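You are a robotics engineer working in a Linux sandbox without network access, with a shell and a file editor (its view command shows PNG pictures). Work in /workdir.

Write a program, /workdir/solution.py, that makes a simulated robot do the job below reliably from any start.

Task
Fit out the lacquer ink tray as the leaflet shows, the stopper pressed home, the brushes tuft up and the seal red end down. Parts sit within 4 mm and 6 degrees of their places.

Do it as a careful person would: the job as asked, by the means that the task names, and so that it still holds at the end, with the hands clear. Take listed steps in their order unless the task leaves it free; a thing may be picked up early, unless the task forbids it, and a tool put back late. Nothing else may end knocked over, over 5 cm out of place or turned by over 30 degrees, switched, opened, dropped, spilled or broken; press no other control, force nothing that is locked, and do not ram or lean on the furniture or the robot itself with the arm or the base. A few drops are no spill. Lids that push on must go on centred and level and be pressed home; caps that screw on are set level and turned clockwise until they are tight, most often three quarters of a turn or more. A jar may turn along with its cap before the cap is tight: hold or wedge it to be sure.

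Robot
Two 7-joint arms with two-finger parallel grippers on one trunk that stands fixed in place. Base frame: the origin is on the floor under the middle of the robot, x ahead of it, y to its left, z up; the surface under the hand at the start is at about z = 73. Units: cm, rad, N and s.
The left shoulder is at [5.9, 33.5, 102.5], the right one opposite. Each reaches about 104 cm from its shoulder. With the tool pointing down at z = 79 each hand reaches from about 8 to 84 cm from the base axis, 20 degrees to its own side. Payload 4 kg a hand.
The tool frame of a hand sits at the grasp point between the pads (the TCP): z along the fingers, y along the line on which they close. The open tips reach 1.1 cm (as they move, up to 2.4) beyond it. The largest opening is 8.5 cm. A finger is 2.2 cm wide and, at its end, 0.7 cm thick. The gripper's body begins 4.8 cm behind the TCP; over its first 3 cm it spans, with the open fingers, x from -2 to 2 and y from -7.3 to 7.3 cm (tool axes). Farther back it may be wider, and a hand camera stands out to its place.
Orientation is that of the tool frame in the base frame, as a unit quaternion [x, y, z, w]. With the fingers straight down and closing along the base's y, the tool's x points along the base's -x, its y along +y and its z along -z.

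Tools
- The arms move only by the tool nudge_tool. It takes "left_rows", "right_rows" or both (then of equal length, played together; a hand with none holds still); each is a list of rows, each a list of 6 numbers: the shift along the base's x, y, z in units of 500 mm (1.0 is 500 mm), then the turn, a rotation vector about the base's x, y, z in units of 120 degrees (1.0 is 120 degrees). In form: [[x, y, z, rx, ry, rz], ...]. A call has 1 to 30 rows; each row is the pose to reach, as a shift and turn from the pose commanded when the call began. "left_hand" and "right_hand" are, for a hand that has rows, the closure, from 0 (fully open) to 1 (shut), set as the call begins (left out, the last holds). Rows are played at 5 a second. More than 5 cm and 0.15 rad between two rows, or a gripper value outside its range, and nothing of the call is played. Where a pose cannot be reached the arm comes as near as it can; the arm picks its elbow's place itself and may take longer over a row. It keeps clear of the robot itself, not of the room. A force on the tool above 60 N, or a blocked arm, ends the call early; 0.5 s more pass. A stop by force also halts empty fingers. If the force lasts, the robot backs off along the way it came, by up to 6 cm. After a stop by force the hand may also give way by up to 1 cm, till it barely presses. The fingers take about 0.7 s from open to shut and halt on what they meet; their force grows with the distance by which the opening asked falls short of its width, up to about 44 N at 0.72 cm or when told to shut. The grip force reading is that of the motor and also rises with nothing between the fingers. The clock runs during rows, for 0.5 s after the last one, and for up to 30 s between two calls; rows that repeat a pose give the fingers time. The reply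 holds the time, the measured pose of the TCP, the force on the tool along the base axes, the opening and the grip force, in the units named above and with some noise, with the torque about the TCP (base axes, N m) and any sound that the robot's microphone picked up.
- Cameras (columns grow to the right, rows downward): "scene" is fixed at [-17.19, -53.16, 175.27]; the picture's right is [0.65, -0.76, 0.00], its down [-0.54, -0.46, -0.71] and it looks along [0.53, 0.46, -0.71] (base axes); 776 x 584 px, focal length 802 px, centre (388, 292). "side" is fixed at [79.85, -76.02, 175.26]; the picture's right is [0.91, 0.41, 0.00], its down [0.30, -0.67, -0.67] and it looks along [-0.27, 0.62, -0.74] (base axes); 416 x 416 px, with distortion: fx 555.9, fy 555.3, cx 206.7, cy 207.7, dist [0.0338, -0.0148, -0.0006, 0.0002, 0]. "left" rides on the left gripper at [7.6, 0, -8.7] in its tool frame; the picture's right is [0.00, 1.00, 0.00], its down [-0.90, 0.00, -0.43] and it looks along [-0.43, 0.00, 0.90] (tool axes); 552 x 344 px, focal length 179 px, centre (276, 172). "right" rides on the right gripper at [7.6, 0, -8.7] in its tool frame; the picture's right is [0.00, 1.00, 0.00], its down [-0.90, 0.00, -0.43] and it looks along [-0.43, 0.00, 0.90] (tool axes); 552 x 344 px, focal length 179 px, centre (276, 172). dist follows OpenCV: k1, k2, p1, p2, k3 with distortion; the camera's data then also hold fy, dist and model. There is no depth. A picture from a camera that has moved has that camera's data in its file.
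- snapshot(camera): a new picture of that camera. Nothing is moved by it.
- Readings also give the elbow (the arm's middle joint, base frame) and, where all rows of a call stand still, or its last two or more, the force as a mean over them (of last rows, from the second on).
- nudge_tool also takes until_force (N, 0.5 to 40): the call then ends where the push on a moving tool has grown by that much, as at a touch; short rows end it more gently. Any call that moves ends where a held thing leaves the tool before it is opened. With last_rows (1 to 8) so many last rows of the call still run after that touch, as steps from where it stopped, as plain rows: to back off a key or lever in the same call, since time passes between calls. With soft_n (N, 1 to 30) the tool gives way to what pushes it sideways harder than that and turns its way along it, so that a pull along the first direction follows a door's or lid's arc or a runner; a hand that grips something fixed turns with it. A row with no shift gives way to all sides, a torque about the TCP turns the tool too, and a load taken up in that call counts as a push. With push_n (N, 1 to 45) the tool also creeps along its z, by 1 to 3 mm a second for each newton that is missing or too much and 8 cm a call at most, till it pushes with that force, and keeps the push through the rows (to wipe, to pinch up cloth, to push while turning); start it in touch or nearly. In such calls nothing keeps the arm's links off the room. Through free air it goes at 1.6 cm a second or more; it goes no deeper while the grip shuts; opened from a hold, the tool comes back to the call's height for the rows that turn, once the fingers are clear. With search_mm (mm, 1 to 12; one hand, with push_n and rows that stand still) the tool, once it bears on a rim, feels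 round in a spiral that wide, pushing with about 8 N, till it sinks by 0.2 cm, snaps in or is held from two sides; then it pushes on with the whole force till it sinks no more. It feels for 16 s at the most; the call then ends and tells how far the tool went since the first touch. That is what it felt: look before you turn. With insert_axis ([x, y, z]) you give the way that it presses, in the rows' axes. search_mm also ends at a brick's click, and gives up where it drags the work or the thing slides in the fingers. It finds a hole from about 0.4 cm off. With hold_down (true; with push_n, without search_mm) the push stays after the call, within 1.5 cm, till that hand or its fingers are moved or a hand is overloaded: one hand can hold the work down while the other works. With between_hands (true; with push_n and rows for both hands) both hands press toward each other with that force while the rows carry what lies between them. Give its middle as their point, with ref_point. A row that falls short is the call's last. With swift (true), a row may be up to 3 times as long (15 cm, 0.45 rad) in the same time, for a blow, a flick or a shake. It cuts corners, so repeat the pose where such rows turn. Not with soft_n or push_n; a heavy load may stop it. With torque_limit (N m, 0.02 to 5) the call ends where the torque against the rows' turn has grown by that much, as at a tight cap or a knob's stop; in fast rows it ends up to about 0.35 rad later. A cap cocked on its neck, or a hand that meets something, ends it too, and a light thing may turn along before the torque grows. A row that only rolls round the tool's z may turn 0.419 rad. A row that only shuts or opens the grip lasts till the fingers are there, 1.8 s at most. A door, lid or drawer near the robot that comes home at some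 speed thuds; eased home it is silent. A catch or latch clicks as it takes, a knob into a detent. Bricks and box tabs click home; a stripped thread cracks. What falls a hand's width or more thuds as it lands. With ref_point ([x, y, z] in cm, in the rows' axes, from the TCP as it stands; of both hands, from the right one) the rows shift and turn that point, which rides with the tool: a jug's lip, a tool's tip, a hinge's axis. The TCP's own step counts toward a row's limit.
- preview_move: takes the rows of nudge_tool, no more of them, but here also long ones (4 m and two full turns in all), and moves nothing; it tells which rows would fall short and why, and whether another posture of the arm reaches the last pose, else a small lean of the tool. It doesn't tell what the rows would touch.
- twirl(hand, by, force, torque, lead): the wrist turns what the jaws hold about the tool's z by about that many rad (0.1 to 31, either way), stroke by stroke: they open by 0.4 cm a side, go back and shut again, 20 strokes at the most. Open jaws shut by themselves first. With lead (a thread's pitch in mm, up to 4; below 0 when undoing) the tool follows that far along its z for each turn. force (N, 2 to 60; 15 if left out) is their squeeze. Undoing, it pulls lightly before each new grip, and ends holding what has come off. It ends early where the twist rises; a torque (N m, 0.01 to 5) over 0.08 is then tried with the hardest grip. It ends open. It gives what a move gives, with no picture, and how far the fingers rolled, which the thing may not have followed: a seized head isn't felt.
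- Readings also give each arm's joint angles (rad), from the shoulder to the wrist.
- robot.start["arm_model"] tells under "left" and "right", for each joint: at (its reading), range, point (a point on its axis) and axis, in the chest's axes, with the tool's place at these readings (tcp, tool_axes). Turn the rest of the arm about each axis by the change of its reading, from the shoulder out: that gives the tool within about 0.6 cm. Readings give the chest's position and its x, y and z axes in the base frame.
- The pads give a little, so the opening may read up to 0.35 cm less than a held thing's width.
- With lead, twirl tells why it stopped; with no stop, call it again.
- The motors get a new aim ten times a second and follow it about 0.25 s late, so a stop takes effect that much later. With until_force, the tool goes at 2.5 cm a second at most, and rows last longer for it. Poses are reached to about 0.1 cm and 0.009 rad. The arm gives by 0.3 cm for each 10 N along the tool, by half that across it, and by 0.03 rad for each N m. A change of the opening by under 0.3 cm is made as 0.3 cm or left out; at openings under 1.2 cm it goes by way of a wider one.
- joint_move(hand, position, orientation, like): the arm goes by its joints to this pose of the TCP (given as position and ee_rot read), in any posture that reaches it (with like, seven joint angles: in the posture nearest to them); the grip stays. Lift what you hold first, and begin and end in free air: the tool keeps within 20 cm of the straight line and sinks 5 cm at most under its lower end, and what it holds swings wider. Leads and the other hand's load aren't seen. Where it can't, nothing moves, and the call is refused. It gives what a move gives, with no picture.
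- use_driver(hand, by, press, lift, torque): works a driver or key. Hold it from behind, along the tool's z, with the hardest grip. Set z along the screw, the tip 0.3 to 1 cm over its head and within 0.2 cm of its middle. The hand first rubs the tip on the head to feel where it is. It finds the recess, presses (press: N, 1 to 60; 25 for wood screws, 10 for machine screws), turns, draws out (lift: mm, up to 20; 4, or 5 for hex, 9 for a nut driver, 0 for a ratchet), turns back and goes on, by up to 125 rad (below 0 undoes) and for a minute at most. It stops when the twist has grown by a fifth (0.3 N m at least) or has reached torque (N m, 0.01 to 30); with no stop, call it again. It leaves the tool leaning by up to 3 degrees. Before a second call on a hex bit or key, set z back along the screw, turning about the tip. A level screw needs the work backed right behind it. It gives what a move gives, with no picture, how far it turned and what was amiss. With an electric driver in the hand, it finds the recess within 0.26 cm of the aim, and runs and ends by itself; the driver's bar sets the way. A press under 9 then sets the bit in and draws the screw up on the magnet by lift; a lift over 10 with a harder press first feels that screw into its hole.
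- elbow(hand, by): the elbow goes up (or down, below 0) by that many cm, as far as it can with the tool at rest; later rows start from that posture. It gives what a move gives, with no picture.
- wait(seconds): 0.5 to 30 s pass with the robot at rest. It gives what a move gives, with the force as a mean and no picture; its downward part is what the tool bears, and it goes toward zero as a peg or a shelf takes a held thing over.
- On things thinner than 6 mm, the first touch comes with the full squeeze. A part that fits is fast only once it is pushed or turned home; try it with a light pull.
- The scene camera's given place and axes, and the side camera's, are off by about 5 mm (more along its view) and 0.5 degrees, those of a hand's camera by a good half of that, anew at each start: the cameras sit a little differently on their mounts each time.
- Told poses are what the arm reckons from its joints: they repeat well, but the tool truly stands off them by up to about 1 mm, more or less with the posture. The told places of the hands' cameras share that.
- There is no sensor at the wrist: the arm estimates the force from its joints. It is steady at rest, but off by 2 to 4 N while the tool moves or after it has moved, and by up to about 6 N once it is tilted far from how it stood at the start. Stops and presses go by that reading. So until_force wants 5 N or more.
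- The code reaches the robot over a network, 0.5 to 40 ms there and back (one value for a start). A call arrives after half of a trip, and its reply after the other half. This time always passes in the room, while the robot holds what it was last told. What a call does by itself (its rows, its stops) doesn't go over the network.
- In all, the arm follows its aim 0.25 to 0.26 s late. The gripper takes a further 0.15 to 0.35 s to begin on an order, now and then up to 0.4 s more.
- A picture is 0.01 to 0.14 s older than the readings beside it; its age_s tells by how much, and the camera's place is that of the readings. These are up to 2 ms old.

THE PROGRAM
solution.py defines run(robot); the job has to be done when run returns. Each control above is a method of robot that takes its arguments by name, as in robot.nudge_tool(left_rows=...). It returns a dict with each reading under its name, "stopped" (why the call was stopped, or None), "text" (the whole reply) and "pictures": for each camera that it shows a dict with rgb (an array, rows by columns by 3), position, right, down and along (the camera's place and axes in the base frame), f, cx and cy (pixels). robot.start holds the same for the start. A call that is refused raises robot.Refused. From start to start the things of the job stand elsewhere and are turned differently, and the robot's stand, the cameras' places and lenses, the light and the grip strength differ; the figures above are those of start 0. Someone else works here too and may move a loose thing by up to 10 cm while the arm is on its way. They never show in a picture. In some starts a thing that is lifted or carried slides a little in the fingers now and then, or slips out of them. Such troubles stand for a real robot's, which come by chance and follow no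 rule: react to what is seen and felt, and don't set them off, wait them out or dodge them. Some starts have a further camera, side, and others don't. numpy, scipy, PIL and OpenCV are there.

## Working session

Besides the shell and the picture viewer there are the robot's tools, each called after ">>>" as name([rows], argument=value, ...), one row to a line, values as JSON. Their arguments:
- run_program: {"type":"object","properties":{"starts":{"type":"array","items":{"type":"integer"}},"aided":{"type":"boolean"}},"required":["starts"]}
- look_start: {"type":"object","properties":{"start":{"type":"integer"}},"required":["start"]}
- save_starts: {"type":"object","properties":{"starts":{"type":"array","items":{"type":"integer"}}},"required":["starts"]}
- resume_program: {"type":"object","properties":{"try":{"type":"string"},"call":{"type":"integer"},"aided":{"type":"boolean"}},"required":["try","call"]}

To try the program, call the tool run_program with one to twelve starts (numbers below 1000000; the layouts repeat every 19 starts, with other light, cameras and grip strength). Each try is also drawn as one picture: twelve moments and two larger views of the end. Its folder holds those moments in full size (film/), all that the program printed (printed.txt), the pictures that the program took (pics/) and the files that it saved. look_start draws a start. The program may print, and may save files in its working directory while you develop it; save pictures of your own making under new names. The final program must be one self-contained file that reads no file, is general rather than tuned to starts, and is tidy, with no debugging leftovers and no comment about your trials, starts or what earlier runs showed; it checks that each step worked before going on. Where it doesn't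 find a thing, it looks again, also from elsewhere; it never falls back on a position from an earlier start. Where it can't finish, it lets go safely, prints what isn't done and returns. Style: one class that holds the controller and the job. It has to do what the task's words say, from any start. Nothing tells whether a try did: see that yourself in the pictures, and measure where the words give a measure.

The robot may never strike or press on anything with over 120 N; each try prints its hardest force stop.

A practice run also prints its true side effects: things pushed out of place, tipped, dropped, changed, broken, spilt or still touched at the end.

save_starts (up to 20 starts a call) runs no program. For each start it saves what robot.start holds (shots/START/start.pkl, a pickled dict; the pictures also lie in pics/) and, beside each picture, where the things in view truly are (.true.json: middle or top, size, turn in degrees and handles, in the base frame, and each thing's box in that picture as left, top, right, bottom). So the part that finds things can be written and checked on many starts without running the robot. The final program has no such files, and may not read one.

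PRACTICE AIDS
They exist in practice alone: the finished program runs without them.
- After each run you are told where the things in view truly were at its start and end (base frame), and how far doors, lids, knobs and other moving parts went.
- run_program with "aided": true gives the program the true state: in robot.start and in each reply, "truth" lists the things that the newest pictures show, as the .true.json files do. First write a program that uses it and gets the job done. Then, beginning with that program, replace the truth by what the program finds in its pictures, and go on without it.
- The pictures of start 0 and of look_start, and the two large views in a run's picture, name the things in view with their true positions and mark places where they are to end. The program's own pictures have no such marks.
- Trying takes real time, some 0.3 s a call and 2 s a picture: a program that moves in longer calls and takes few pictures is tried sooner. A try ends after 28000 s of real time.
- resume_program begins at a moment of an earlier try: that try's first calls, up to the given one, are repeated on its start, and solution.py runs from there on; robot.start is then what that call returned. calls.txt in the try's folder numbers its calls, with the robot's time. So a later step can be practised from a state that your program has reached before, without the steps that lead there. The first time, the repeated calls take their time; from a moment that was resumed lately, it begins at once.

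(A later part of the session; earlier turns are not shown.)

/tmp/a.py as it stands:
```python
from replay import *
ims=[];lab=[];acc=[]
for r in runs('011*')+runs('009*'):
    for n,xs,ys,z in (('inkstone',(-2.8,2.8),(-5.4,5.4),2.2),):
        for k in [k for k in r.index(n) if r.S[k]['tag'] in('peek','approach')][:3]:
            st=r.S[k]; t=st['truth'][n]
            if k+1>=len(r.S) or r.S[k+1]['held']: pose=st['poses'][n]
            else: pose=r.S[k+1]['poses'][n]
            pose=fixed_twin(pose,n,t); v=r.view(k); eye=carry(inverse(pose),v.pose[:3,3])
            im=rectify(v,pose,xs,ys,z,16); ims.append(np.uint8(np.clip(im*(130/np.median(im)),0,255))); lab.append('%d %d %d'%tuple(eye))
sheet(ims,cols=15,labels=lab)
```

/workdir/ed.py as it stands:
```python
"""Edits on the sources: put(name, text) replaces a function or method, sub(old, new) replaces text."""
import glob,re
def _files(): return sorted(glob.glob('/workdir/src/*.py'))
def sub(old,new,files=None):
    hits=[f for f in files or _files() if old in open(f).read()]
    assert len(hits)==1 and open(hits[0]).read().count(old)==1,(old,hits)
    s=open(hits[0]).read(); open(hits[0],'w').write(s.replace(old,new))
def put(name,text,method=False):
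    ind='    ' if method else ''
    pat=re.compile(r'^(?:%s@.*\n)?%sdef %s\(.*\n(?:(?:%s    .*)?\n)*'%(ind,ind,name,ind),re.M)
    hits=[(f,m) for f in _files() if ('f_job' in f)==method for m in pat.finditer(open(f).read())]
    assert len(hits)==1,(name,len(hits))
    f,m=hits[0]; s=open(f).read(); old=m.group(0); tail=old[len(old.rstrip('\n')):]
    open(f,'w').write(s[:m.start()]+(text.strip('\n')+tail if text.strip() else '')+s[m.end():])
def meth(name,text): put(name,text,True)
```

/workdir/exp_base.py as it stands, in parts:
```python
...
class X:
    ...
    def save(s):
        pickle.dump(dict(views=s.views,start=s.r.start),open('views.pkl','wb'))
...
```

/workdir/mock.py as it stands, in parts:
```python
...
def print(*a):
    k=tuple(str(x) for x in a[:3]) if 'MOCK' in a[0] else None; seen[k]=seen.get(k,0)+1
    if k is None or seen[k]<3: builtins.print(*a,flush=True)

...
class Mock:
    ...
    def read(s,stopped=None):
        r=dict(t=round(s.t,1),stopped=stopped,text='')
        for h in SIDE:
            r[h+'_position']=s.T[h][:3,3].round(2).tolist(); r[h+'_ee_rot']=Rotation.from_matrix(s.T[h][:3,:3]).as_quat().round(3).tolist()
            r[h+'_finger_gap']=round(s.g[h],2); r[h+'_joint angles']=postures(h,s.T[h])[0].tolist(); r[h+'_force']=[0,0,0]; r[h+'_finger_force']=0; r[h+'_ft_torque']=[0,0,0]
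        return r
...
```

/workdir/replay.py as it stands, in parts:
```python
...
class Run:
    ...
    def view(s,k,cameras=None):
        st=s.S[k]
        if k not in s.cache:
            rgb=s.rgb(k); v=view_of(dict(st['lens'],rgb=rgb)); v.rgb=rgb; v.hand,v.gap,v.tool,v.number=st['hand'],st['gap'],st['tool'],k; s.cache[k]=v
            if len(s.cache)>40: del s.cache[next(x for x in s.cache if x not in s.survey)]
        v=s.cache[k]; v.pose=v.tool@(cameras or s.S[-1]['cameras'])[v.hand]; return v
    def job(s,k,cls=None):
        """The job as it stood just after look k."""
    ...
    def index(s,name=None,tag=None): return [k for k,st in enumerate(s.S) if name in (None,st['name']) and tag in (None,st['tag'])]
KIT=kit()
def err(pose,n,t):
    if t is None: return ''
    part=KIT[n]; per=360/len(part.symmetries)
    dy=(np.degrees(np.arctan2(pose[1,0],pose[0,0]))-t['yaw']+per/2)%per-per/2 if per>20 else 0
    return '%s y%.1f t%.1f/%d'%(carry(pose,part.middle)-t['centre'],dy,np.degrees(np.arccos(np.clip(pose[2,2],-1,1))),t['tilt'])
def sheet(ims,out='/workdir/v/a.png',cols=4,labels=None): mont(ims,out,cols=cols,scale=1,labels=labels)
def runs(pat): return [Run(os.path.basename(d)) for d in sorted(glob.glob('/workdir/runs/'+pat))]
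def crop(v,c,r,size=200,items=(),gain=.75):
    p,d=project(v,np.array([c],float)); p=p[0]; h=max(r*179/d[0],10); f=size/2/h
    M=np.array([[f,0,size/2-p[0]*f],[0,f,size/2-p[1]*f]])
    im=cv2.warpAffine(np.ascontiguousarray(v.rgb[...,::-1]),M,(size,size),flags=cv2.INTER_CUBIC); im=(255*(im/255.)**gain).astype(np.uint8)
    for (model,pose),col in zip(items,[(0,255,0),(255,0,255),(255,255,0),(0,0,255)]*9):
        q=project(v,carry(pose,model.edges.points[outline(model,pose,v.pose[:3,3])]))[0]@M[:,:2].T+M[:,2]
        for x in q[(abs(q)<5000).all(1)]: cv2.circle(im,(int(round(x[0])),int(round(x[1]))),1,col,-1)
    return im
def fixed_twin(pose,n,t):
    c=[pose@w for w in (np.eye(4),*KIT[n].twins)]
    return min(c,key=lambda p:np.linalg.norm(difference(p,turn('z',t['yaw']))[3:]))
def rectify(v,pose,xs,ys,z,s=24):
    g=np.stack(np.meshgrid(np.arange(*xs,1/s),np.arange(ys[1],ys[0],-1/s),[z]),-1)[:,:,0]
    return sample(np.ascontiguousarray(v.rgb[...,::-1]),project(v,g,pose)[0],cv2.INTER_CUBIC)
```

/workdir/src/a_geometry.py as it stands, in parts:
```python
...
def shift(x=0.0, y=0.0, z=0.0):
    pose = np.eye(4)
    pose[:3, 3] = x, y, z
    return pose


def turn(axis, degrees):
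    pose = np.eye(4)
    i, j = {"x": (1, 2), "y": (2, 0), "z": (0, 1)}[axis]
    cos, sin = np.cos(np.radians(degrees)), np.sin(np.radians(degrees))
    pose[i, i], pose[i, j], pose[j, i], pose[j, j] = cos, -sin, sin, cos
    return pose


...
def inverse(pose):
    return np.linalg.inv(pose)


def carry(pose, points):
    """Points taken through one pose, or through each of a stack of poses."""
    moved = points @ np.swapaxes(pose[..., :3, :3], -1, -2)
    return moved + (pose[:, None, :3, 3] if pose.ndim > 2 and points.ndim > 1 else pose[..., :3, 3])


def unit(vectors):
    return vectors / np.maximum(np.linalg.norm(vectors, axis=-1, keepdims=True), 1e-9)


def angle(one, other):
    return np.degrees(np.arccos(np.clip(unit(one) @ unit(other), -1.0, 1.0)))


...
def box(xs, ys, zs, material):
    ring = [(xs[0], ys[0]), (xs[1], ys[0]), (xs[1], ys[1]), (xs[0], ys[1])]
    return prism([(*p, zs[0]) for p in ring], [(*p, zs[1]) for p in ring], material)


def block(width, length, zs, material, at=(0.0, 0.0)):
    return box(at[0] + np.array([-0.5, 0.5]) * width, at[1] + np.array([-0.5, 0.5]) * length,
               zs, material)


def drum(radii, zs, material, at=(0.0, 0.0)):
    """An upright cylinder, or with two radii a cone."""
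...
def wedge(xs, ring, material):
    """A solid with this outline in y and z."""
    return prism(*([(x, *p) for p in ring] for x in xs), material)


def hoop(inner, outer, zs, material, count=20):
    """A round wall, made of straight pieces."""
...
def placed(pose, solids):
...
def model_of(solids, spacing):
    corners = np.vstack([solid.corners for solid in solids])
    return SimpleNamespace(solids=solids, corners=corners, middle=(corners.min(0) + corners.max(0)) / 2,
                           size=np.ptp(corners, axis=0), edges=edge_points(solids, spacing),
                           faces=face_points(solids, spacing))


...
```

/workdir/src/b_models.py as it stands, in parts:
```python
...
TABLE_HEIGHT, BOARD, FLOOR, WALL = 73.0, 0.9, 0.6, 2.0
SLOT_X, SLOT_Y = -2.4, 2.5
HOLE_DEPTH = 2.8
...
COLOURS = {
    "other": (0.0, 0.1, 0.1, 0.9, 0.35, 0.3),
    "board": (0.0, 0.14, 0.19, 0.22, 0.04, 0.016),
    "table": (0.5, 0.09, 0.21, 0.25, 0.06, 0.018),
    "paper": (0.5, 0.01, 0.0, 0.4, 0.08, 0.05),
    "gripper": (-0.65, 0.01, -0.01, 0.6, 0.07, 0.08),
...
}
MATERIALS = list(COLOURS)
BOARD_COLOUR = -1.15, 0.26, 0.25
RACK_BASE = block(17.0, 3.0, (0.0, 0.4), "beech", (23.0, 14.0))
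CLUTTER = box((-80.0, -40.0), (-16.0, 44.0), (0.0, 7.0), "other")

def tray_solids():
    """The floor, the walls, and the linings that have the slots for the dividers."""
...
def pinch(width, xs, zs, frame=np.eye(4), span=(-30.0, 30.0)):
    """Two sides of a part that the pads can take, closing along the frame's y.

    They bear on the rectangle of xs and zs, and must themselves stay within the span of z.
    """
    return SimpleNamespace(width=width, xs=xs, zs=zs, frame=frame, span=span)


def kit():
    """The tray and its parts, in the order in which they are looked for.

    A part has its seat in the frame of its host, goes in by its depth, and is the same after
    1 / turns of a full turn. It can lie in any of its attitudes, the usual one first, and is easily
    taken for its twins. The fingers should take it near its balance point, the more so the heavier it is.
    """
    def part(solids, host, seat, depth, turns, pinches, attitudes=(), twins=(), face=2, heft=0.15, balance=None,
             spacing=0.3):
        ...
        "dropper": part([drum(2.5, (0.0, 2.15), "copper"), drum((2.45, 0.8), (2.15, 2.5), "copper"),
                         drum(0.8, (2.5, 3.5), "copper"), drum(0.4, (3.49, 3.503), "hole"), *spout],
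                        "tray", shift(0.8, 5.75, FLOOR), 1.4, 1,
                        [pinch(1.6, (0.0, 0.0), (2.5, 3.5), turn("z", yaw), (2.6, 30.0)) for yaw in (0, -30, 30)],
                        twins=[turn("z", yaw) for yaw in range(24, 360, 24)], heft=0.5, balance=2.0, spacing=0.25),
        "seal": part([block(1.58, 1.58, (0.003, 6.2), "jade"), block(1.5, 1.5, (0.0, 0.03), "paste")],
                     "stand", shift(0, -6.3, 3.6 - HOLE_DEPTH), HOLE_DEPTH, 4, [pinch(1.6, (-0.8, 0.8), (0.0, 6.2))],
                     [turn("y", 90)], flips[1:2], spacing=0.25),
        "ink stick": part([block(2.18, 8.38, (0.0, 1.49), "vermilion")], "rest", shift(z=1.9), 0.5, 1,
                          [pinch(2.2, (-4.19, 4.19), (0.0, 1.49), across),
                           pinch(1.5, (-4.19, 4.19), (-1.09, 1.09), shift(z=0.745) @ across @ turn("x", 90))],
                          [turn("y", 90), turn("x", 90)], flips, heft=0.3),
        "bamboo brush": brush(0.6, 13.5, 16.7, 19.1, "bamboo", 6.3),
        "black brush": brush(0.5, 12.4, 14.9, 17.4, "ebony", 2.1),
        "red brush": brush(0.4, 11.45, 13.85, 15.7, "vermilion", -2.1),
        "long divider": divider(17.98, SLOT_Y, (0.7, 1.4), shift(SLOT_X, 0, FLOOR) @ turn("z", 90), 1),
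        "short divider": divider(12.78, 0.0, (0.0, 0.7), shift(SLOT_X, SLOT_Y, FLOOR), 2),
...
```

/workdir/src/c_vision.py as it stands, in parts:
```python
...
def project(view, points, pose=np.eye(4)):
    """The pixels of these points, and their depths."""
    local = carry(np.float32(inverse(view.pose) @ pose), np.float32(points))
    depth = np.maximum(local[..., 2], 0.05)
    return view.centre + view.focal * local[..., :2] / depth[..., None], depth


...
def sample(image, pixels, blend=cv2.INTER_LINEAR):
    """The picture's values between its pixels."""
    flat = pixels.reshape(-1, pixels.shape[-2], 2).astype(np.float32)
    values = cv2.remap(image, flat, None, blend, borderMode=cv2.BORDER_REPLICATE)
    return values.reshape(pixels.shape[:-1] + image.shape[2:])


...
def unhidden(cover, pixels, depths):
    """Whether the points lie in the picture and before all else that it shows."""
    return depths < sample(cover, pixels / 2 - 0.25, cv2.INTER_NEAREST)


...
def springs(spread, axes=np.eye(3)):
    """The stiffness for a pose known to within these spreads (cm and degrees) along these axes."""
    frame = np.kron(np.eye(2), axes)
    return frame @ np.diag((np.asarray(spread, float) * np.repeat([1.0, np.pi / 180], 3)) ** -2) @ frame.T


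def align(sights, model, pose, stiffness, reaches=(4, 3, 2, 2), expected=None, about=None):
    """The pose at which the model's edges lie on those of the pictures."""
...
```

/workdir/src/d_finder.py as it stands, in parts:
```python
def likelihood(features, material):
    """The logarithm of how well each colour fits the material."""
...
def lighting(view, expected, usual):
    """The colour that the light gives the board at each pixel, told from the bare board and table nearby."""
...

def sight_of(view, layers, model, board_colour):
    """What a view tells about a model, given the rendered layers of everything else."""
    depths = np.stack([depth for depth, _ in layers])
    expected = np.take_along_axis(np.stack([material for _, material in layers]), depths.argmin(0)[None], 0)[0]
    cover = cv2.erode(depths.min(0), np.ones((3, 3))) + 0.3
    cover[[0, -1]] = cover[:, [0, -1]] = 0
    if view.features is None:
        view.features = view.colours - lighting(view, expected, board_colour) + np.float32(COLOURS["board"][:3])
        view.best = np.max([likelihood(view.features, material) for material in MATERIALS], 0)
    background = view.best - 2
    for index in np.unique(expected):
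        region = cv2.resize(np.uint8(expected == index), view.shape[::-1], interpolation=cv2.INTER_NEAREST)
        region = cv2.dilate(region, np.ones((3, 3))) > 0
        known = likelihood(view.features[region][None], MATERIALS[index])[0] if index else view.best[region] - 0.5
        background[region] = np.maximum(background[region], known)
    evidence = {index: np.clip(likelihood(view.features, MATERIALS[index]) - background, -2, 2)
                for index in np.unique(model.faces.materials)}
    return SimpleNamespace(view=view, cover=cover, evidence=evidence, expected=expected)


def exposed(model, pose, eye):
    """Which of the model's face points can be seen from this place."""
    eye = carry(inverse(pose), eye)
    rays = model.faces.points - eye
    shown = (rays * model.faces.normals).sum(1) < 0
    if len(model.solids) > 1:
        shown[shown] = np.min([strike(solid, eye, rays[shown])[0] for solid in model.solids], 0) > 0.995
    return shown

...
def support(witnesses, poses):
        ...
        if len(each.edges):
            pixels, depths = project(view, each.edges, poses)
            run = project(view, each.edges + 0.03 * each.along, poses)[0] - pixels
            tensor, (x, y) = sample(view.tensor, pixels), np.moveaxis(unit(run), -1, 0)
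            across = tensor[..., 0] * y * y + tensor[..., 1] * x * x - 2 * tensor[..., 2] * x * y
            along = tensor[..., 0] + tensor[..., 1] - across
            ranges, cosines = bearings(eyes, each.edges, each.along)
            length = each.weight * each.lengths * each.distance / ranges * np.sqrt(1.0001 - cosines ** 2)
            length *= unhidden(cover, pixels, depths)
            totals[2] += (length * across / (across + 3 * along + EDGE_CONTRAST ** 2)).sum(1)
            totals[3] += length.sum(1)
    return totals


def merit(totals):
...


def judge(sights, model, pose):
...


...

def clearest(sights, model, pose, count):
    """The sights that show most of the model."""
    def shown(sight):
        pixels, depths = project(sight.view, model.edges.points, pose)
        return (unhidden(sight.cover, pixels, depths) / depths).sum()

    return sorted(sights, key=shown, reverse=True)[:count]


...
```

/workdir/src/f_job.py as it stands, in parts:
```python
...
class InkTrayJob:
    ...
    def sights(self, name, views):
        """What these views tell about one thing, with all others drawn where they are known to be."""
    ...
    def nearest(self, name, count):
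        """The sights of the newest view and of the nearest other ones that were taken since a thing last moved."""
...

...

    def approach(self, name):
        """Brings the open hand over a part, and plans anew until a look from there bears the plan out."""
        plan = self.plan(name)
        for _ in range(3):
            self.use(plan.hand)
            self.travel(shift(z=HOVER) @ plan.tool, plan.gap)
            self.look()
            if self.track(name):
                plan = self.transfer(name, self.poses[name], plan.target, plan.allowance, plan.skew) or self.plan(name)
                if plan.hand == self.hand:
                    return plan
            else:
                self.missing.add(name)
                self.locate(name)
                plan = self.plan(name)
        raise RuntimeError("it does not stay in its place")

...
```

View /workdir/v/a.png

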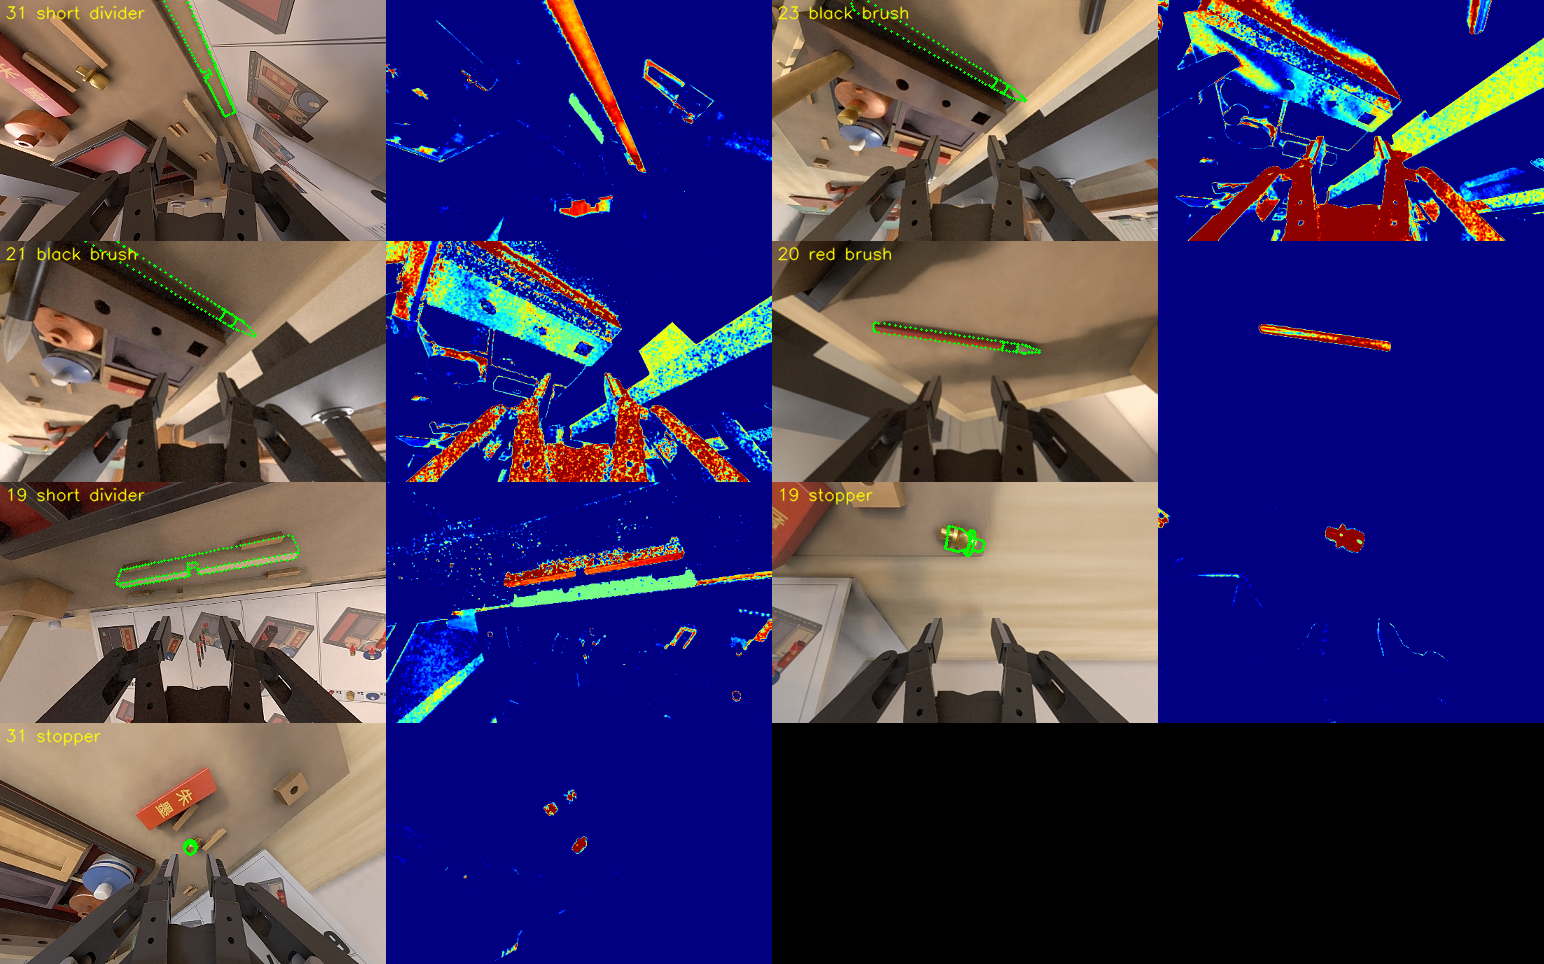

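```bash
cd /workdir && rm v/a.png; sed -i "s/+runs('009\*')//" /tmp/a.py && ./py /tmp/a.py 2>&1 | tail -3; rm -rf runs/009_* runs/010_*
```

```text
(no output)
```

View /workdir/v/a.png

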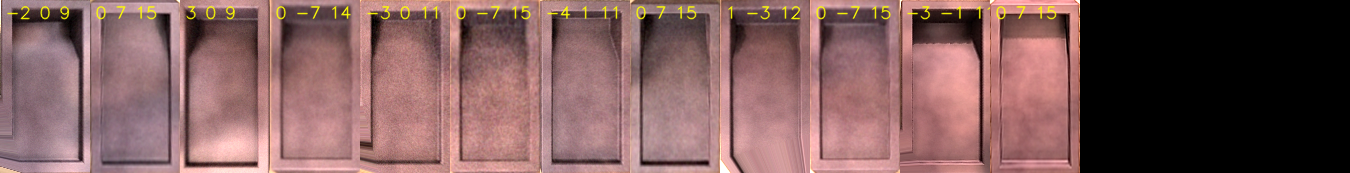

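```bash
cd /workdir && cat > /tmp/a.py <<'E'
from replay import *
ims=[];lab=[];acc=[]
n='ink stick'
for r in runs('011*'):
    for k in [k for k in r.index(n) if r.S[k]['tag'] in('peek','approach')][:4]:
        st=r.S[k]; t=st['truth'][n]
        pose=st['poses'][n] if r.S[k+1]['held'] else r.S[k+1]['poses'][n]
        pose=fixed_twin(pose,n,t); v=r.view(k); j=r.job(k); pose=align(j.sights(n,[v]),KIT[n],pose,springs([.2,.2,.03,.2,.2,2]),(3,2,2)); eye=carry(inverse(pose),v.pose[:3,3])
        im=rectify(v,pose,(-1.1,1.1),(-2.5,2.5),1.49,50); ims.append(im); lab.append('%d %d %d'%tuple(eye))
        f=np.log(im/255.+.04); g=f[...,1]-f[...,0]; g=(g-np.median(g))/g.std(); acc.append(g)
m=np.mean(acc,0); np.save('/tmp/text.npy',m); ims.append(cv2.cvtColor(np.uint8(np.clip(m*80+30,0,255)),8)); lab.append('')
sheet(ims,cols=11,labels=lab)
E
./py /tmp/a.py 2>&1 | tail -3
```

```text
(no output)
```

View /workdir/v/a.png

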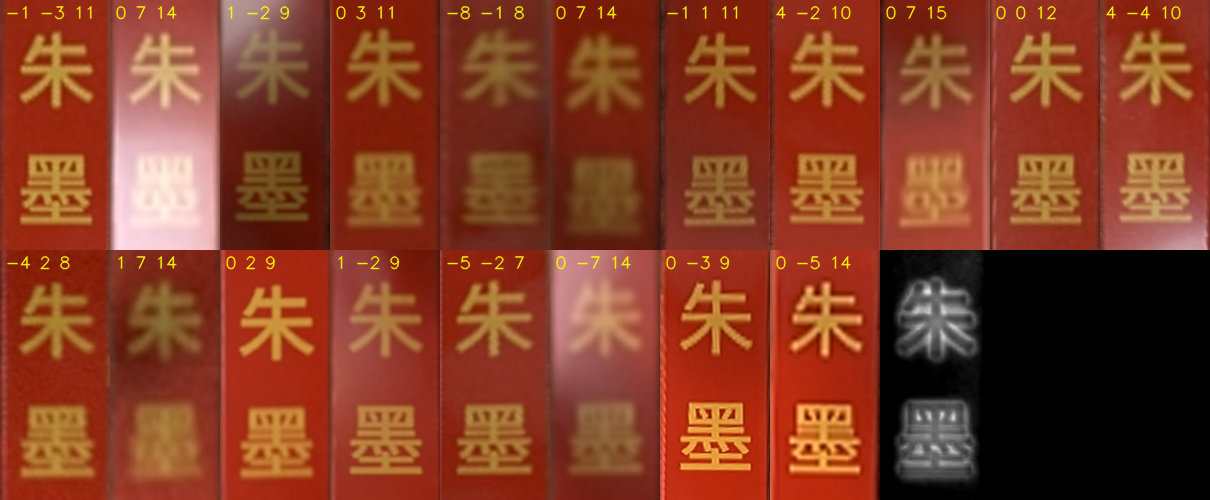

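```bash
cd /workdir && cat > /tmp/a.py <<'E'
from replay import *
ims=[];lab=[];acc=[]
n='dropper'
for r in runs('011*'):
    for k in [k for k in r.index(n) if r.S[k]['tag'] in('peek','approach','attempt')][:4]:
        st=r.S[k]; t=st['truth'][n]
        pose=st['poses'][n] if r.S[k+1]['held'] else r.S[k+1]['poses'][n]
        e=err(pose,n,t); pose=shift(*pose[:3,3])@turn('z',t['yaw']); v=r.view(k); j=r.job(k); pose=align(j.sights(n,[v]),KIT[n],pose,springs([.2,.2,.03,.2,.2,.01]),(3,2,2)); eye=carry(inverse(pose),v.pose[:3,3])
        ims.append(crop(v,carry(pose,np.array([1.,0,2.5])),3,220,[(KIT[n],pose)][:len(ims)%2])); lab.append('%d %d %d '%tuple(eye)+e.split()[-2])
sheet(ims,cols=7,labels=lab)
E
./py /tmp/a.py 2>&1 | tail -3; grep -h "seated dropper" runs/011*/log.txt | cut -c1-130
```

```text
  290   seated dropper True [0.67 0.68] misfit 0.11 err [-0.01 -0.08  0.03] yaw -0.6 tilt 0.1/0
  380   seated dropper True [0.7 0.7] misfit 0.36 err [-0.07  0.2   0.14] yaw 4.2 tilt 0.4/0
  254   seated dropper True [0.68 0.68] misfit 0.42 err [-0.02 -0.01  0.03] yaw 1.0 tilt 0.1/0
  354   seated dropper True [0.73 0.72] misfit 0.32 err [-0.01  0.12  0.08] yaw -2.7 tilt 0.1/0
  276   seated dropper True [0.68 0.69] misfit 0.62 err [-0.05 -0.01  0.04] yaw -3.4 tilt 0.1/0
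  305   seated dropper True [0.69 0.7 ] misfit 0.17 err [-0.05  0.08  0.03] yaw -6.7 tilt 0.2/0
```

View /workdir/v/a.png

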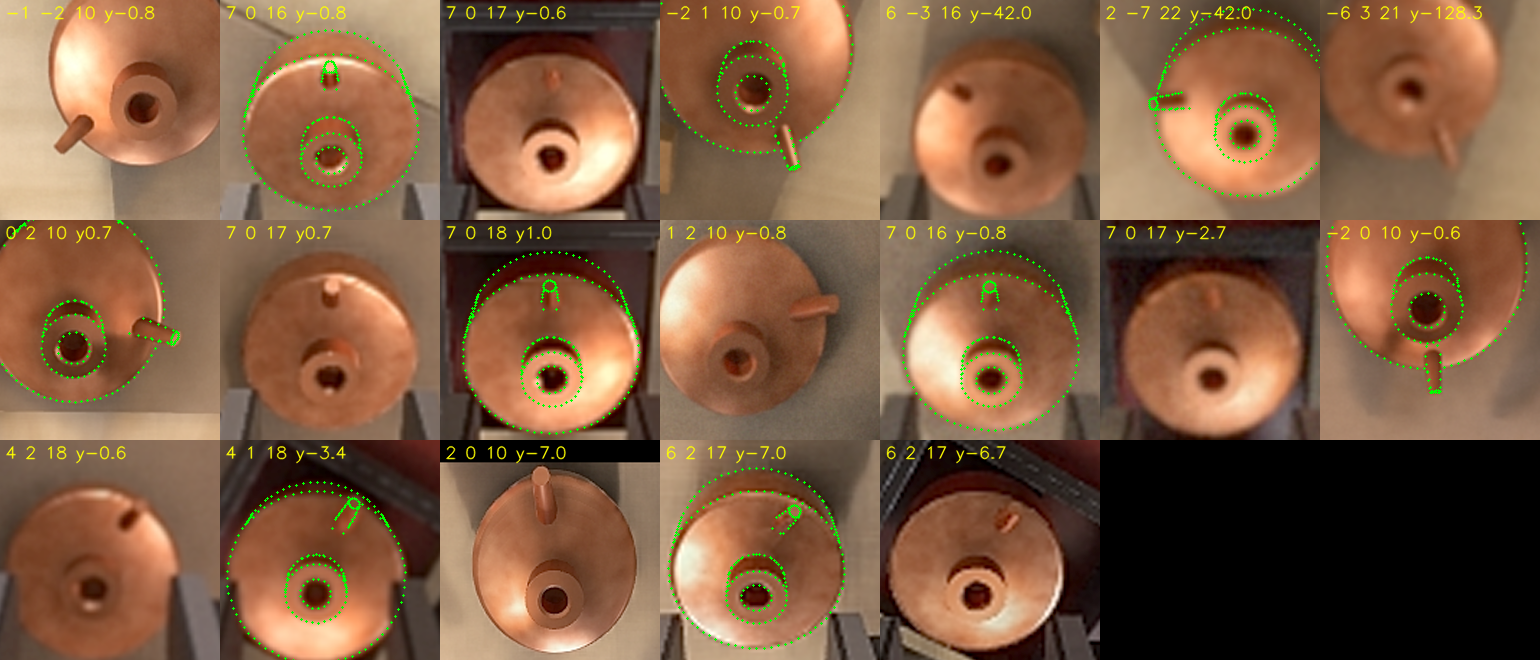

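```bash
cd /workdir && cat > /tmp/e.py <<'E'
from ed import *
p='/workdir/src/b_models.py'; s=open(p).read()
a=s.index('def kit():')
s=s[:a]+'''def mark(strokes, blur, reach, height, colour):
    """A pattern of strokes on a part's top, which shows as a change toward this colour."""
    points = np.array([(x, y, height) for x, y in itertools.product(
        *(np.linspace(-half, half, 2 * round(half / min(blur, 0.3)) + 1) for half in reach))])
    ink = np.vstack([np.linspace(stroke[:2], stroke[2:], 30) for stroke in strokes])
    distances = np.linalg.norm(points[:, None, :2] - ink, axis=2).min(1)
    return SimpleNamespace(points=points, pattern=np.exp(-(distances / blur) ** 2 / 2), colour=np.array(colour))


def kit():
    """The tray and its parts, in the order in which they are looked for.

    A part has its seat in the frame of its host, goes in by its depth, and is the same after 1 / turns of
    a full turn. It can lie in any of its attitudes, the usual one first. It is easily taken for its twins;
    its mark or detail tells them apart, and is seen best from its aspects. The fingers should take it near
    its balance point, the more so the heavier it is.
    """
    def part(solids, host, seat, depth, turns, pinches, attitudes=(), twins=(), aspects=((0, 0, 1), (0, 0, -1)),
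             marked=None, detail=None, heft=0.15, balance=None, spacing=0.3):
        model = model_of(solids, spacing)
        centre = model.middle if balance is None else np.array([0.0, 0.0, balance])
        return SimpleNamespace(
            **vars(model), host=host, seat=seat, depth=depth, pinches=pinches, heft=heft, balance=centre,
            symmetries=np.array([turn("z", 360 * k / turns) for k in range(turns)]), attitudes=[np.eye(4), *attitudes],
            twins=[shift(*centre) @ twin @ shift(*-centre) for twin in twins], aspects=unit(np.array(aspects, float)),
            mark=marked, detail=model_of(detail, 0.12) if detail else model)

    def divider(length, notch_at, bridge, seat, turns):
        solids = [box((-length / 2, notch_at - 0.36), (-0.29, 0.29), (0.0, 1.4), "paulownia"),
                  box((notch_at + 0.36, length / 2), (-0.29, 0.29), (0.0, 1.4), "paulownia"),
                  block(0.74, 0.58, bridge, "paulownia", (notch_at, 0.0))]
        return part(solids, "tray", seat, 1.4, turns, [pinch(0.6, (-length / 2, length / 2), (0.0, 1.4))],
                    [turn("x", 90)], flips[1:2] if turns == 2 else flips, around[::2], heft=0.3)

    def dish(floor, inner, zs, material, seat_x, turns, **more):
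        walls = [box(xs, (-5.28, 5.28), zs, material) for xs in ((-2.77, -inner[0]), (inner[0], 2.77))]
        walls += [box((-inner[0], inner[0]), ys, zs, material) for ys in ((-5.28, -inner[1]), (inner[1], 5.28))]
        return part([floor, *walls], "tray", shift(seat_x, -3.25, FLOOR), 1.4, turns,
                    [pinch(5.58, (-5.28, 5.28), (0.0, zs[1]), across)], spacing=0.4, **more)

    def brush(radius, ferrule, belly, length, material, seat_y):
        solids = [drum(radius, (0.0, ferrule), material), drum(radius, (ferrule, ferrule + 1.5), "horn"),
                  drum(radius, (ferrule + 1.5, belly), "white"), drum((radius, 0.08), (belly, length), "white")]
        return part(solids, "stand", shift(0, seat_y, 3.6 - HOLE_DEPTH), HOLE_DEPTH, 24,
                    [pinch(2 * radius, (0.0, 0.0), (0.0, ferrule), span=(0.0, ferrule))], [turn("y", 90)],
                    aspects=around, balance=6.0, spacing=0.45)

    across, flips = turn("z", 90), [turn(axis, 180) for axis in "zxy"]
    around = [(0, 1, 0), (1, 0, 0), (0, -1, 0), (-1, 0, 0)]
    basin = wedge((-2.2, 2.2), [(-4.7, 0.0), (4.7, 0.0), (4.7, 1.3), (1.7, 2.2), (-4.7, 2.2)], "stone")
    well = mark([(-2, 3.2, -2, 4.4), (-2, 4.4, 2, 4.4), (2, 4.4, 2, 3.2)], 0.6, (1.9, 4.3), 2.2, (-1, 0, 0))
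    inscription = mark(INSCRIPTION, 0.09, (0.9, 2.3), 1.49, (0, 0, 1))
    spout = placed(shift(1.66, 0.0, 2.22) @ turn("y", 40), [drum((0.22, 0.17), (0.0, 1.38), "copper")])
    holes = [block(1.7, 1.7, (3.59, 3.603), "hole", (0.0, -6.3))]
    holes += [drum(radius, (3.59, 3.603), "hole", (0.0, y)) for radius, y in ((0.63, 6.3), (0.53, 2.1), (0.43, -2.1))]
    return {
        "tray": part(tray_solids(), None, None, 0.0, 1, [], spacing=0.7),
        "stand": part([block(3.76, 17.0, (0.0, 3.6), "walnut"), *holes], "tray", shift(6.5, 0, FLOOR), 1.4, 1,
                      [pinch(3.8, (-8.5, 8.5), (0.0, 3.6), across)], twins=flips[:1], heft=0.5, spacing=0.4),
        "inkstone": dish(basin, (2.2, 4.7), (0.0, 2.48), "stone", 0.8, 1, twins=flips[:1], marked=well, heft=1.2),
        "rest": dish(block(5.54, 10.56, (0.0, 1.9), "wood"), (1.25, 4.37), (1.9, 2.38), "wood", -5.6, 2, heft=0.5),
        "pot": part([drum(2.6, (0.1, 1.4), "white"), drum(2.3, (0.0, 0.1), "white"), drum(2.1, (1.3, 1.403), "paste"),
                     *hoop(2.1, 2.6, (1.4, 2.47), "white")], "tray", shift(-5.6, 5.75, FLOOR), 1.4, 24,
                    [pinch(5.2, (0.0, 0.0), (0.1, 2.47))], heft=0.5),
        "lid": part([drum((1.9, 2.05), (0.0, 0.5), "white"), drum(2.6, (0.5, 0.8), "cobalt"),
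                     drum((2.6, 0.73), (0.8, 1.28), "cobalt"), drum(0.73, (1.28, 2.5), "white")],
                    "pot", shift(z=1.97), 0.5, 24, [pinch(1.48, (0.0, 0.0), (1.3, 2.5), span=(1.35, 30.0))], heft=0.5),
        "dropper": part([drum(2.5, (0.0, 2.15), "copper"), drum((2.45, 0.8), (2.15, 2.5), "copper"),
                         drum(0.8, (2.5, 3.5), "copper"), drum(0.4, (3.49, 3.503), "hole"), *spout],
                        "tray", shift(0.8, 5.75, FLOOR), 1.4, 1,
                        [pinch(1.6, (0.0, 0.0), (2.5, 3.5), turn("z", yaw), (2.6, 30.0)) for yaw in (0, -30, 30)],
                        twins=[turn("z", yaw) for yaw in range(2, 360, 2)], aspects=[(-1, 0, 2)], detail=spout,
                        heft=0.5, balance=2.0, spacing=0.25),
        "seal": part([block(1.58, 1.58, (0.003, 6.2), "jade"), block(1.5, 1.5, (0.0, 0.03), "paste")],
                     "stand", shift(0, -6.3, 3.6 - HOLE_DEPTH), HOLE_DEPTH, 4, [pinch(1.6, (-0.8, 0.8), (0.0, 6.2))],
                     [turn("y", 90)], flips[1:2], spacing=0.25),
        "ink stick": part([block(2.18, 8.38, (0.0, 1.49), "vermilion")], "rest", shift(z=1.9), 0.5, 1,
                          [pinch(2.2, (-4.19, 4.19), (0.0, 1.49), across),
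                           pinch(1.5, (-4.19, 4.19), (-1.09, 1.09), shift(z=0.745) @ across @ turn("x", 90))],
                          [turn("y", 90), turn("x", 90)], flips, [(0, 0, 1)], inscription, heft=0.3),
        "bamboo brush": brush(0.6, 13.5, 16.7, 19.1, "bamboo", 6.3),
        "black brush": brush(0.5, 12.4, 14.9, 17.4, "ebony", 2.1),
        "red brush": brush(0.4, 11.45, 13.85, 15.7, "vermilion", -2.1),
        "long divider": divider(17.98, SLOT_Y, (0.7, 1.4), shift(SLOT_X, 0, FLOOR) @ turn("z", 90), 1),
        "short divider": divider(12.78, 0.0, (0.0, 0.7), shift(SLOT_X, SLOT_Y, FLOOR), 2),
        "stopper": part([drum((0.28, 0.35), (0.0, 0.12), "brass"), drum(0.35, (0.12, 0.8), "brass"),
                         drum(0.75, (0.8, 1.02), "brass"), drum((0.38, 0.65), (1.02, 1.55), "brass"),
                         drum(0.65, (1.55, 2.38), "brass")], "dropper", shift(z=2.7), 0.8, 24,
                        [pinch(1.3, (0.0, 0.0), (1.55, 2.3), span=(1.05, 30.0)),
                         pinch(2.38, (0.0, 0.0), (0.0, 0.0), shift(z=1.19) @ turn("x", 90))],
                        [turn("y", -94)], aspects=around, balance=1.7, spacing=0.14),
    }
'''
s=s.replace('''MATERIALS = list(COLOURS)
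''','''MATERIALS = list(COLOURS)
# In shadow or by reflection, the materials of each of these groups can pass for one another.
LOOK_ALIKES = [("table", "paulownia"), ("lacquer", "ebony", "horn"), ("walnut", "ebony", "horn")]
''').replace('''CLUTTER = ''','''# The strokes of the two gold characters on the ink stick, each from one x and y to another.
INSCRIPTION = [(0.03, 1.8, 0.03, 0.4), (-0.45, 1.5, 0.57, 1.5), (-0.65, 1.08, 0.7, 1.08), (-0.38, 1.72, -0.6, 1.33),
               (-0.05, 0.98, -0.63, 0.5), (0.1, 0.98, 0.68, 0.5), (0.03, -0.62, 0.03, -1.9), (-0.48, -0.62, -0.48, -1.0),
               (0.52, -0.62, 0.52, -1.0), (-0.48, -0.62, 0.52, -0.62), (-0.48, -0.98, 0.52, -0.98),
               (-0.52, -1.15, 0.55, -1.15), (-0.65, -1.33, 0.68, -1.33), (-0.6, -1.53, 0.63, -1.53),
               (-0.52, -1.72, 0.55, -1.72), (-0.65, -1.92, 0.68, -1.92)]
CLUTTER = ''')
open(p,'w').write(s)
put('sight_of','''
def sight_of(view, layers, model, board_colour):
    """What a view tells about a model, given the rendered layers of everything else.

    It has the depth that covers each pixel, the same with the borders of other things covered too, and for
    each of the model's materials how much better it explains each pixel than what is expected there.
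    """
    depths = np.stack([depth for depth, _ in layers])
    expected = np.take_along_axis(np.stack([material for _, material in layers]), depths.argmin(0)[None], 0)[0]
    cover = cv2.erode(depths.min(0), np.ones((3, 3))) + 0.3
    cover[[0, -1]] = cover[:, [0, -1]] = 0
    borders = cv2.morphologyEx(expected, cv2.MORPH_GRADIENT, np.ones((3, 3))) > 0
    if view.features is None:
        view.features = view.colours - lighting(view, expected, board_colour) + np.float32(COLOURS["board"][:3])
        view.best = np.max([likelihood(view.features, material) for material in MATERIALS], 0)
    background, regions, evidence = view.best - 2, {}, {}
    for index in np.unique(expected):
        region = cv2.resize(np.uint8(expected == index), view.shape[::-1], interpolation=cv2.INTER_NEAREST)
        region = regions[MATERIALS[index]] = cv2.dilate(region, np.ones((3, 3))) > 0
        known = likelihood(view.features[region][None], MATERIALS[index])[0] if index else view.best[region] - 0.5
        background[region] = np.maximum(background[region], known)
    for index in np.unique(model.faces.materials):
        evidence[index] = np.clip(likelihood(view.features, MATERIALS[index]) - background, -2, 2)
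        for material in {each for group in LOOK_ALIKES if MATERIALS[index] in group for each in group} & set(regions):
            evidence[index][regions[material]] = np.minimum(evidence[index][regions[material]], 0.4)
    return SimpleNamespace(view=view, cover=cover, edge_cover=np.where(borders, 0, cover), evidence=evidence,
                           expected=expected)
''')
sub('''            length *= unhidden(cover, pixels, depths)''','''            length *= unhidden(each.sight.edge_cover, pixels, depths)''')
sub('''def clearest(''','''def legibility(sight, pattern, pose):
    """How well a view shows a mark at this pose: up to 1 where it does, and below 0 where it should but doesn't."""
    view, best = sight.view, -1.0
    if angle(view.pose[:3, 3] - pose[:3, 3], pose[:3, 2]) > 72:
        return 0.0
    for x, y in itertools.product((-0.08, 0.0, 0.08), repeat=2):
        pixels, depths = project(view, pattern.points, pose @ shift(x, y))
        shown = unhidden(sight.cover, pixels, depths)
        if shown.mean() < 0.8:
            return 0.0
        values = np.c_[sample(view.colours, pixels) @ pattern.colour, pattern.pattern][shown]
        seen, wanted = (values - pattern.points[shown] @ np.linalg.lstsq(pattern.points[shown], values, rcond=None)[0]).T
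        best = max(best, unit(seen) @ unit(wanted))
    return best - 0.25


def clearest(''')
E
./py /tmp/e.py; cat > /tmp/a.py <<'E'
from replay import *
for n in ('inkstone','ink stick','dropper'):
  for r in runs('011*'):
    out=[]; part=KIT[n]
    for k in [k for k in r.index(n) if r.S[k]['tag'] in('peek','approach')][:4]:
        st=r.S[k]; t=st['truth'][n]
        pose=st['poses'][n] if r.S[k+1]['held'] else r.S[k+1]['poses'][n]
        pose=fixed_twin(pose,n,t); j=r.job(k); j.poses[n]=pose
        for s in j.nearest(n,3 if not out else 1):
            if part.mark: out.append('/'.join('%.2f'%legibility(s,part.mark,pose@w) for w in (np.eye(4),*part.twins[:2])))
            else:
                m=np.array([merit(judge([s],part.detail,pose@w)) for w in (np.eye(4),*part.twins)]); y=np.arange(0,360,2); b=m.argmax(); far=abs((y-y[b]+180)%360-180)>15
                out.append('%d(%.2f)'%((y[b]+180)%360-180,m[b]-m[far].max()))
    print(n,r.name[-2:],' '.join(out))
E
time ./py /tmp/a.py
```

```text
inkstone 19 0.57/-0.04 0.53/0.14 0.00/0.00 0.30/-0.17
inkstone 20 0.24/-0.17 0.34/-0.06 0.35/0.09 0.41/0.29
inkstone 21 0.51/0.13 0.00/0.00 0.39/0.10 0.48/0.24
inkstone 23 0.53/0.18 0.16/-0.04 0.34/0.10 0.38/0.27
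inkstone 26 0.35/0.08 0.32/0.04 0.00/0.00 0.46/0.05
inkstone 31 0.65/0.20 0.65/0.20 0.00/0.00 0.61/0.11
ink stick 19 0.38/0.35/0.00 0.55/0.51/0.00 0.52/0.50/0.00 0.45/0.44/0.00
ink stick 20 0.46/0.32/0.00 0.00/0.00/0.00 0.27/0.25/0.00 0.33/0.30/0.00 0.53/0.46/0.00 0.42/0.42/0.00
ink stick 21 0.52/0.45/0.00 0.00/0.00/0.00 0.52/0.52/0.00 0.29/0.25/0.00 0.47/0.45/0.00
ink stick 23 0.59/0.48/0.00 0.60/0.52/0.00 0.55/0.52/0.00 0.44/0.44/0.00 0.34/0.33/0.00 0.51/0.48/0.00
ink stick 26 0.51/0.40/0.00 0.51/0.49/0.00 0.00/0.00/0.00 0.46/0.36/0.00 0.35/0.28/0.00 0.53/0.37/0.00
ink stick 31 0.35/0.27/0.00 0.00/0.00/0.00 0.54/0.50/0.00 0.24/0.24/0.00
dropper 19 0(6.17) 108(0.24) 0(0.00) 0(0.79)
dropper 20 0(5.09) 0(0.00) 148(0.10) 8(2.42) 8(0.68) -6(0.93)
dropper 21 -2(4.76) 0(2.59) 0(0.00) -2(1.08)
dropper 23 2(3.77) 4(0.01) -178(0.32) 32(0.56)
dropper 26 0(6.33) 0(2.31) -2(2.36) 2(2.03)
dropper 31 0(3.73) -72(0.19) 176(0.47) -2(0.67)
real	0m14.425s
user	0m13.613s
sys	0m0.785s
```

```bash
cd /workdir && cat > /tmp/e.py <<'E'
from ed import *
put('mark','''
def mark(strokes, blur, reach, height, colour):
    """A pattern of strokes on a part's top, which shows as a change toward this colour."""
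    axes = [np.linspace(-half, half, 2 * round(1.5 * half / blur) + 1) for half in reach]
    points = np.stack(np.meshgrid(*axes, [height]), -1)[:, :, 0]
    ink = np.vstack([np.linspace(stroke[:2], stroke[2:], 30) for stroke in strokes])
    distances = np.linalg.norm(points[..., None, :2] - ink, axis=-1).min(-1)
    return SimpleNamespace(points=points, pattern=np.exp(-(distances / blur) ** 2 / 2), colour=np.array(colour))
''')
put('legibility','''
def legibility(sight, sign, pose):
    """How well a view shows a mark at this pose: up to 1 where it does, and below 0 where it should but doesn't."""
    def fine(values):
        return unit((values - cv2.GaussianBlur(values, (0, 0), 3.5)).ravel())

    view, matches = sight.view, []
    for x, y in itertools.product(np.linspace(-0.12, 0.12, 5), repeat=2):
        pixels, depths = project(view, sign.points, pose @ shift(x, y))
        if unhidden(sight.cover, pixels, depths).mean() < 0.9 or angle(view.pose[:3, 3] - pose[:3, 3], pose[:3, 2]) > 72:
            return 0.0
        matches.append(fine(sample(view.colours, pixels) @ sign.colour) @ fine(sign.pattern))
    return max(matches) - 0.25
''')
E
./py /tmp/e.py; sed -i "s/('inkstone','ink stick','dropper')/('inkstone','ink stick')/" /tmp/a.py; ./py /tmp/a.py
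```

```text
inkstone 19 0.59/-0.24 0.48/-0.18 0.00/0.00 0.37/-0.18
inkstone 20 0.30/-0.29 0.33/-0.16 0.32/-0.13 0.41/0.08
inkstone 21 0.48/-0.11 0.00/0.00 0.29/-0.17 0.39/-0.08
inkstone 23 0.53/-0.04 0.07/-0.16 0.30/-0.10 0.34/-0.05
inkstone 26 0.00/0.00 0.30/-0.16 0.00/0.00 0.47/-0.09
inkstone 31 0.60/-0.16 0.60/-0.17 0.00/0.00 0.53/-0.14
ink stick 19 0.08/-0.01/0.00 0.22/0.09/0.00 0.15/0.12/0.00 0.27/0.10/0.00
ink stick 20 0.37/0.04/0.00 0.00/0.00/0.00 0.09/0.02/0.00 0.12/0.02/0.00 0.23/0.10/0.00 0.16/0.06/0.00
ink stick 21 0.17/0.01/0.00 0.00/0.00/0.00 0.11/0.15/0.00 0.08/-0.02/0.00 0.22/0.14/0.00
ink stick 23 0.31/0.09/0.00 0.29/0.12/0.00 0.20/0.13/0.00 0.12/0.07/0.00 0.08/0.01/0.00 0.19/0.11/0.00
ink stick 26 0.17/0.03/0.00 0.17/0.10/0.00 0.00/0.00/0.00 0.44/0.08/0.00 0.15/-0.01/0.00 0.32/0.05/0.00
ink stick 31 0.03/-0.08/0.00 0.00/0.00/0.00 0.17/0.04/0.00 0.07/-0.04/0.00
```

```bash
cd /workdir && sed -i 's/1.49, (0, 0, 1))/1.49, (1, -0.33, 0.33))/' src/b_models.py; sed -i "s/('inkstone','ink stick')/('ink stick',)/" /tmp/a.py; ./py /tmp/a.py; sed -i 's/INSCRIPTION, 0.09/INSCRIPTION, 0.07/' src/b_models.py;  ./py /tmp/a.py
```

```text
ink stick 19 0.54/0.06/0.00 0.55/0.08/0.00 0.31/0.16/0.00 0.44/0.07/0.00
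ink stick 20 0.42/0.03/0.00 0.00/0.00/0.00 0.09/0.04/0.00 0.54/0.07/0.00 0.48/0.06/0.00 0.46/0.07/0.00
ink stick 21 0.52/0.02/0.00 0.00/0.00/0.00 0.27/0.11/0.00 0.56/0.01/0.00 0.49/0.05/0.00
ink stick 23 0.54/0.00/0.00 0.51/0.06/0.00 0.42/0.14/0.00 0.49/0.02/0.00 0.56/0.03/0.00 0.48/0.11/0.00
ink stick 26 0.55/-0.05/0.00 0.49/0.06/0.00 0.00/0.00/0.00 0.47/-0.00/0.00 0.51/0.05/0.00 0.41/0.00/0.00
ink stick 31 0.46/-0.02/0.00 0.00/0.00/0.00 0.52/0.04/0.00 0.50/0.04/0.00
ink stick 19 0.51/-0.02/0.00 0.48/-0.02/0.00 0.15/0.01/0.00 0.40/-0.02/0.00
ink stick 20 0.39/-0.05/0.00 0.00/0.00/0.00 -0.05/-0.08/0.00 0.46/-0.02/0.00 0.41/-0.04/0.00 0.33/-0.05/0.00
ink stick 21 0.49/-0.04/0.00 0.00/0.00/0.00 0.11/-0.02/0.00 0.53/-0.08/0.00 0.42/-0.05/0.00
ink stick 23 0.52/-0.07/0.00 0.45/-0.03/0.00 0.31/0.02/0.00 0.47/-0.06/0.00 0.50/-0.06/0.00 0.37/-0.02/0.00
ink stick 26 0.52/-0.14/0.00 0.40/-0.04/0.00 0.00/0.00/0.00 0.44/-0.08/0.00 0.44/-0.05/0.00 0.31/-0.10/0.00
ink stick 31 0.46/-0.07/0.00 0.00/0.00/0.00 0.46/-0.06/0.00 0.46/-0.04/0.00
```

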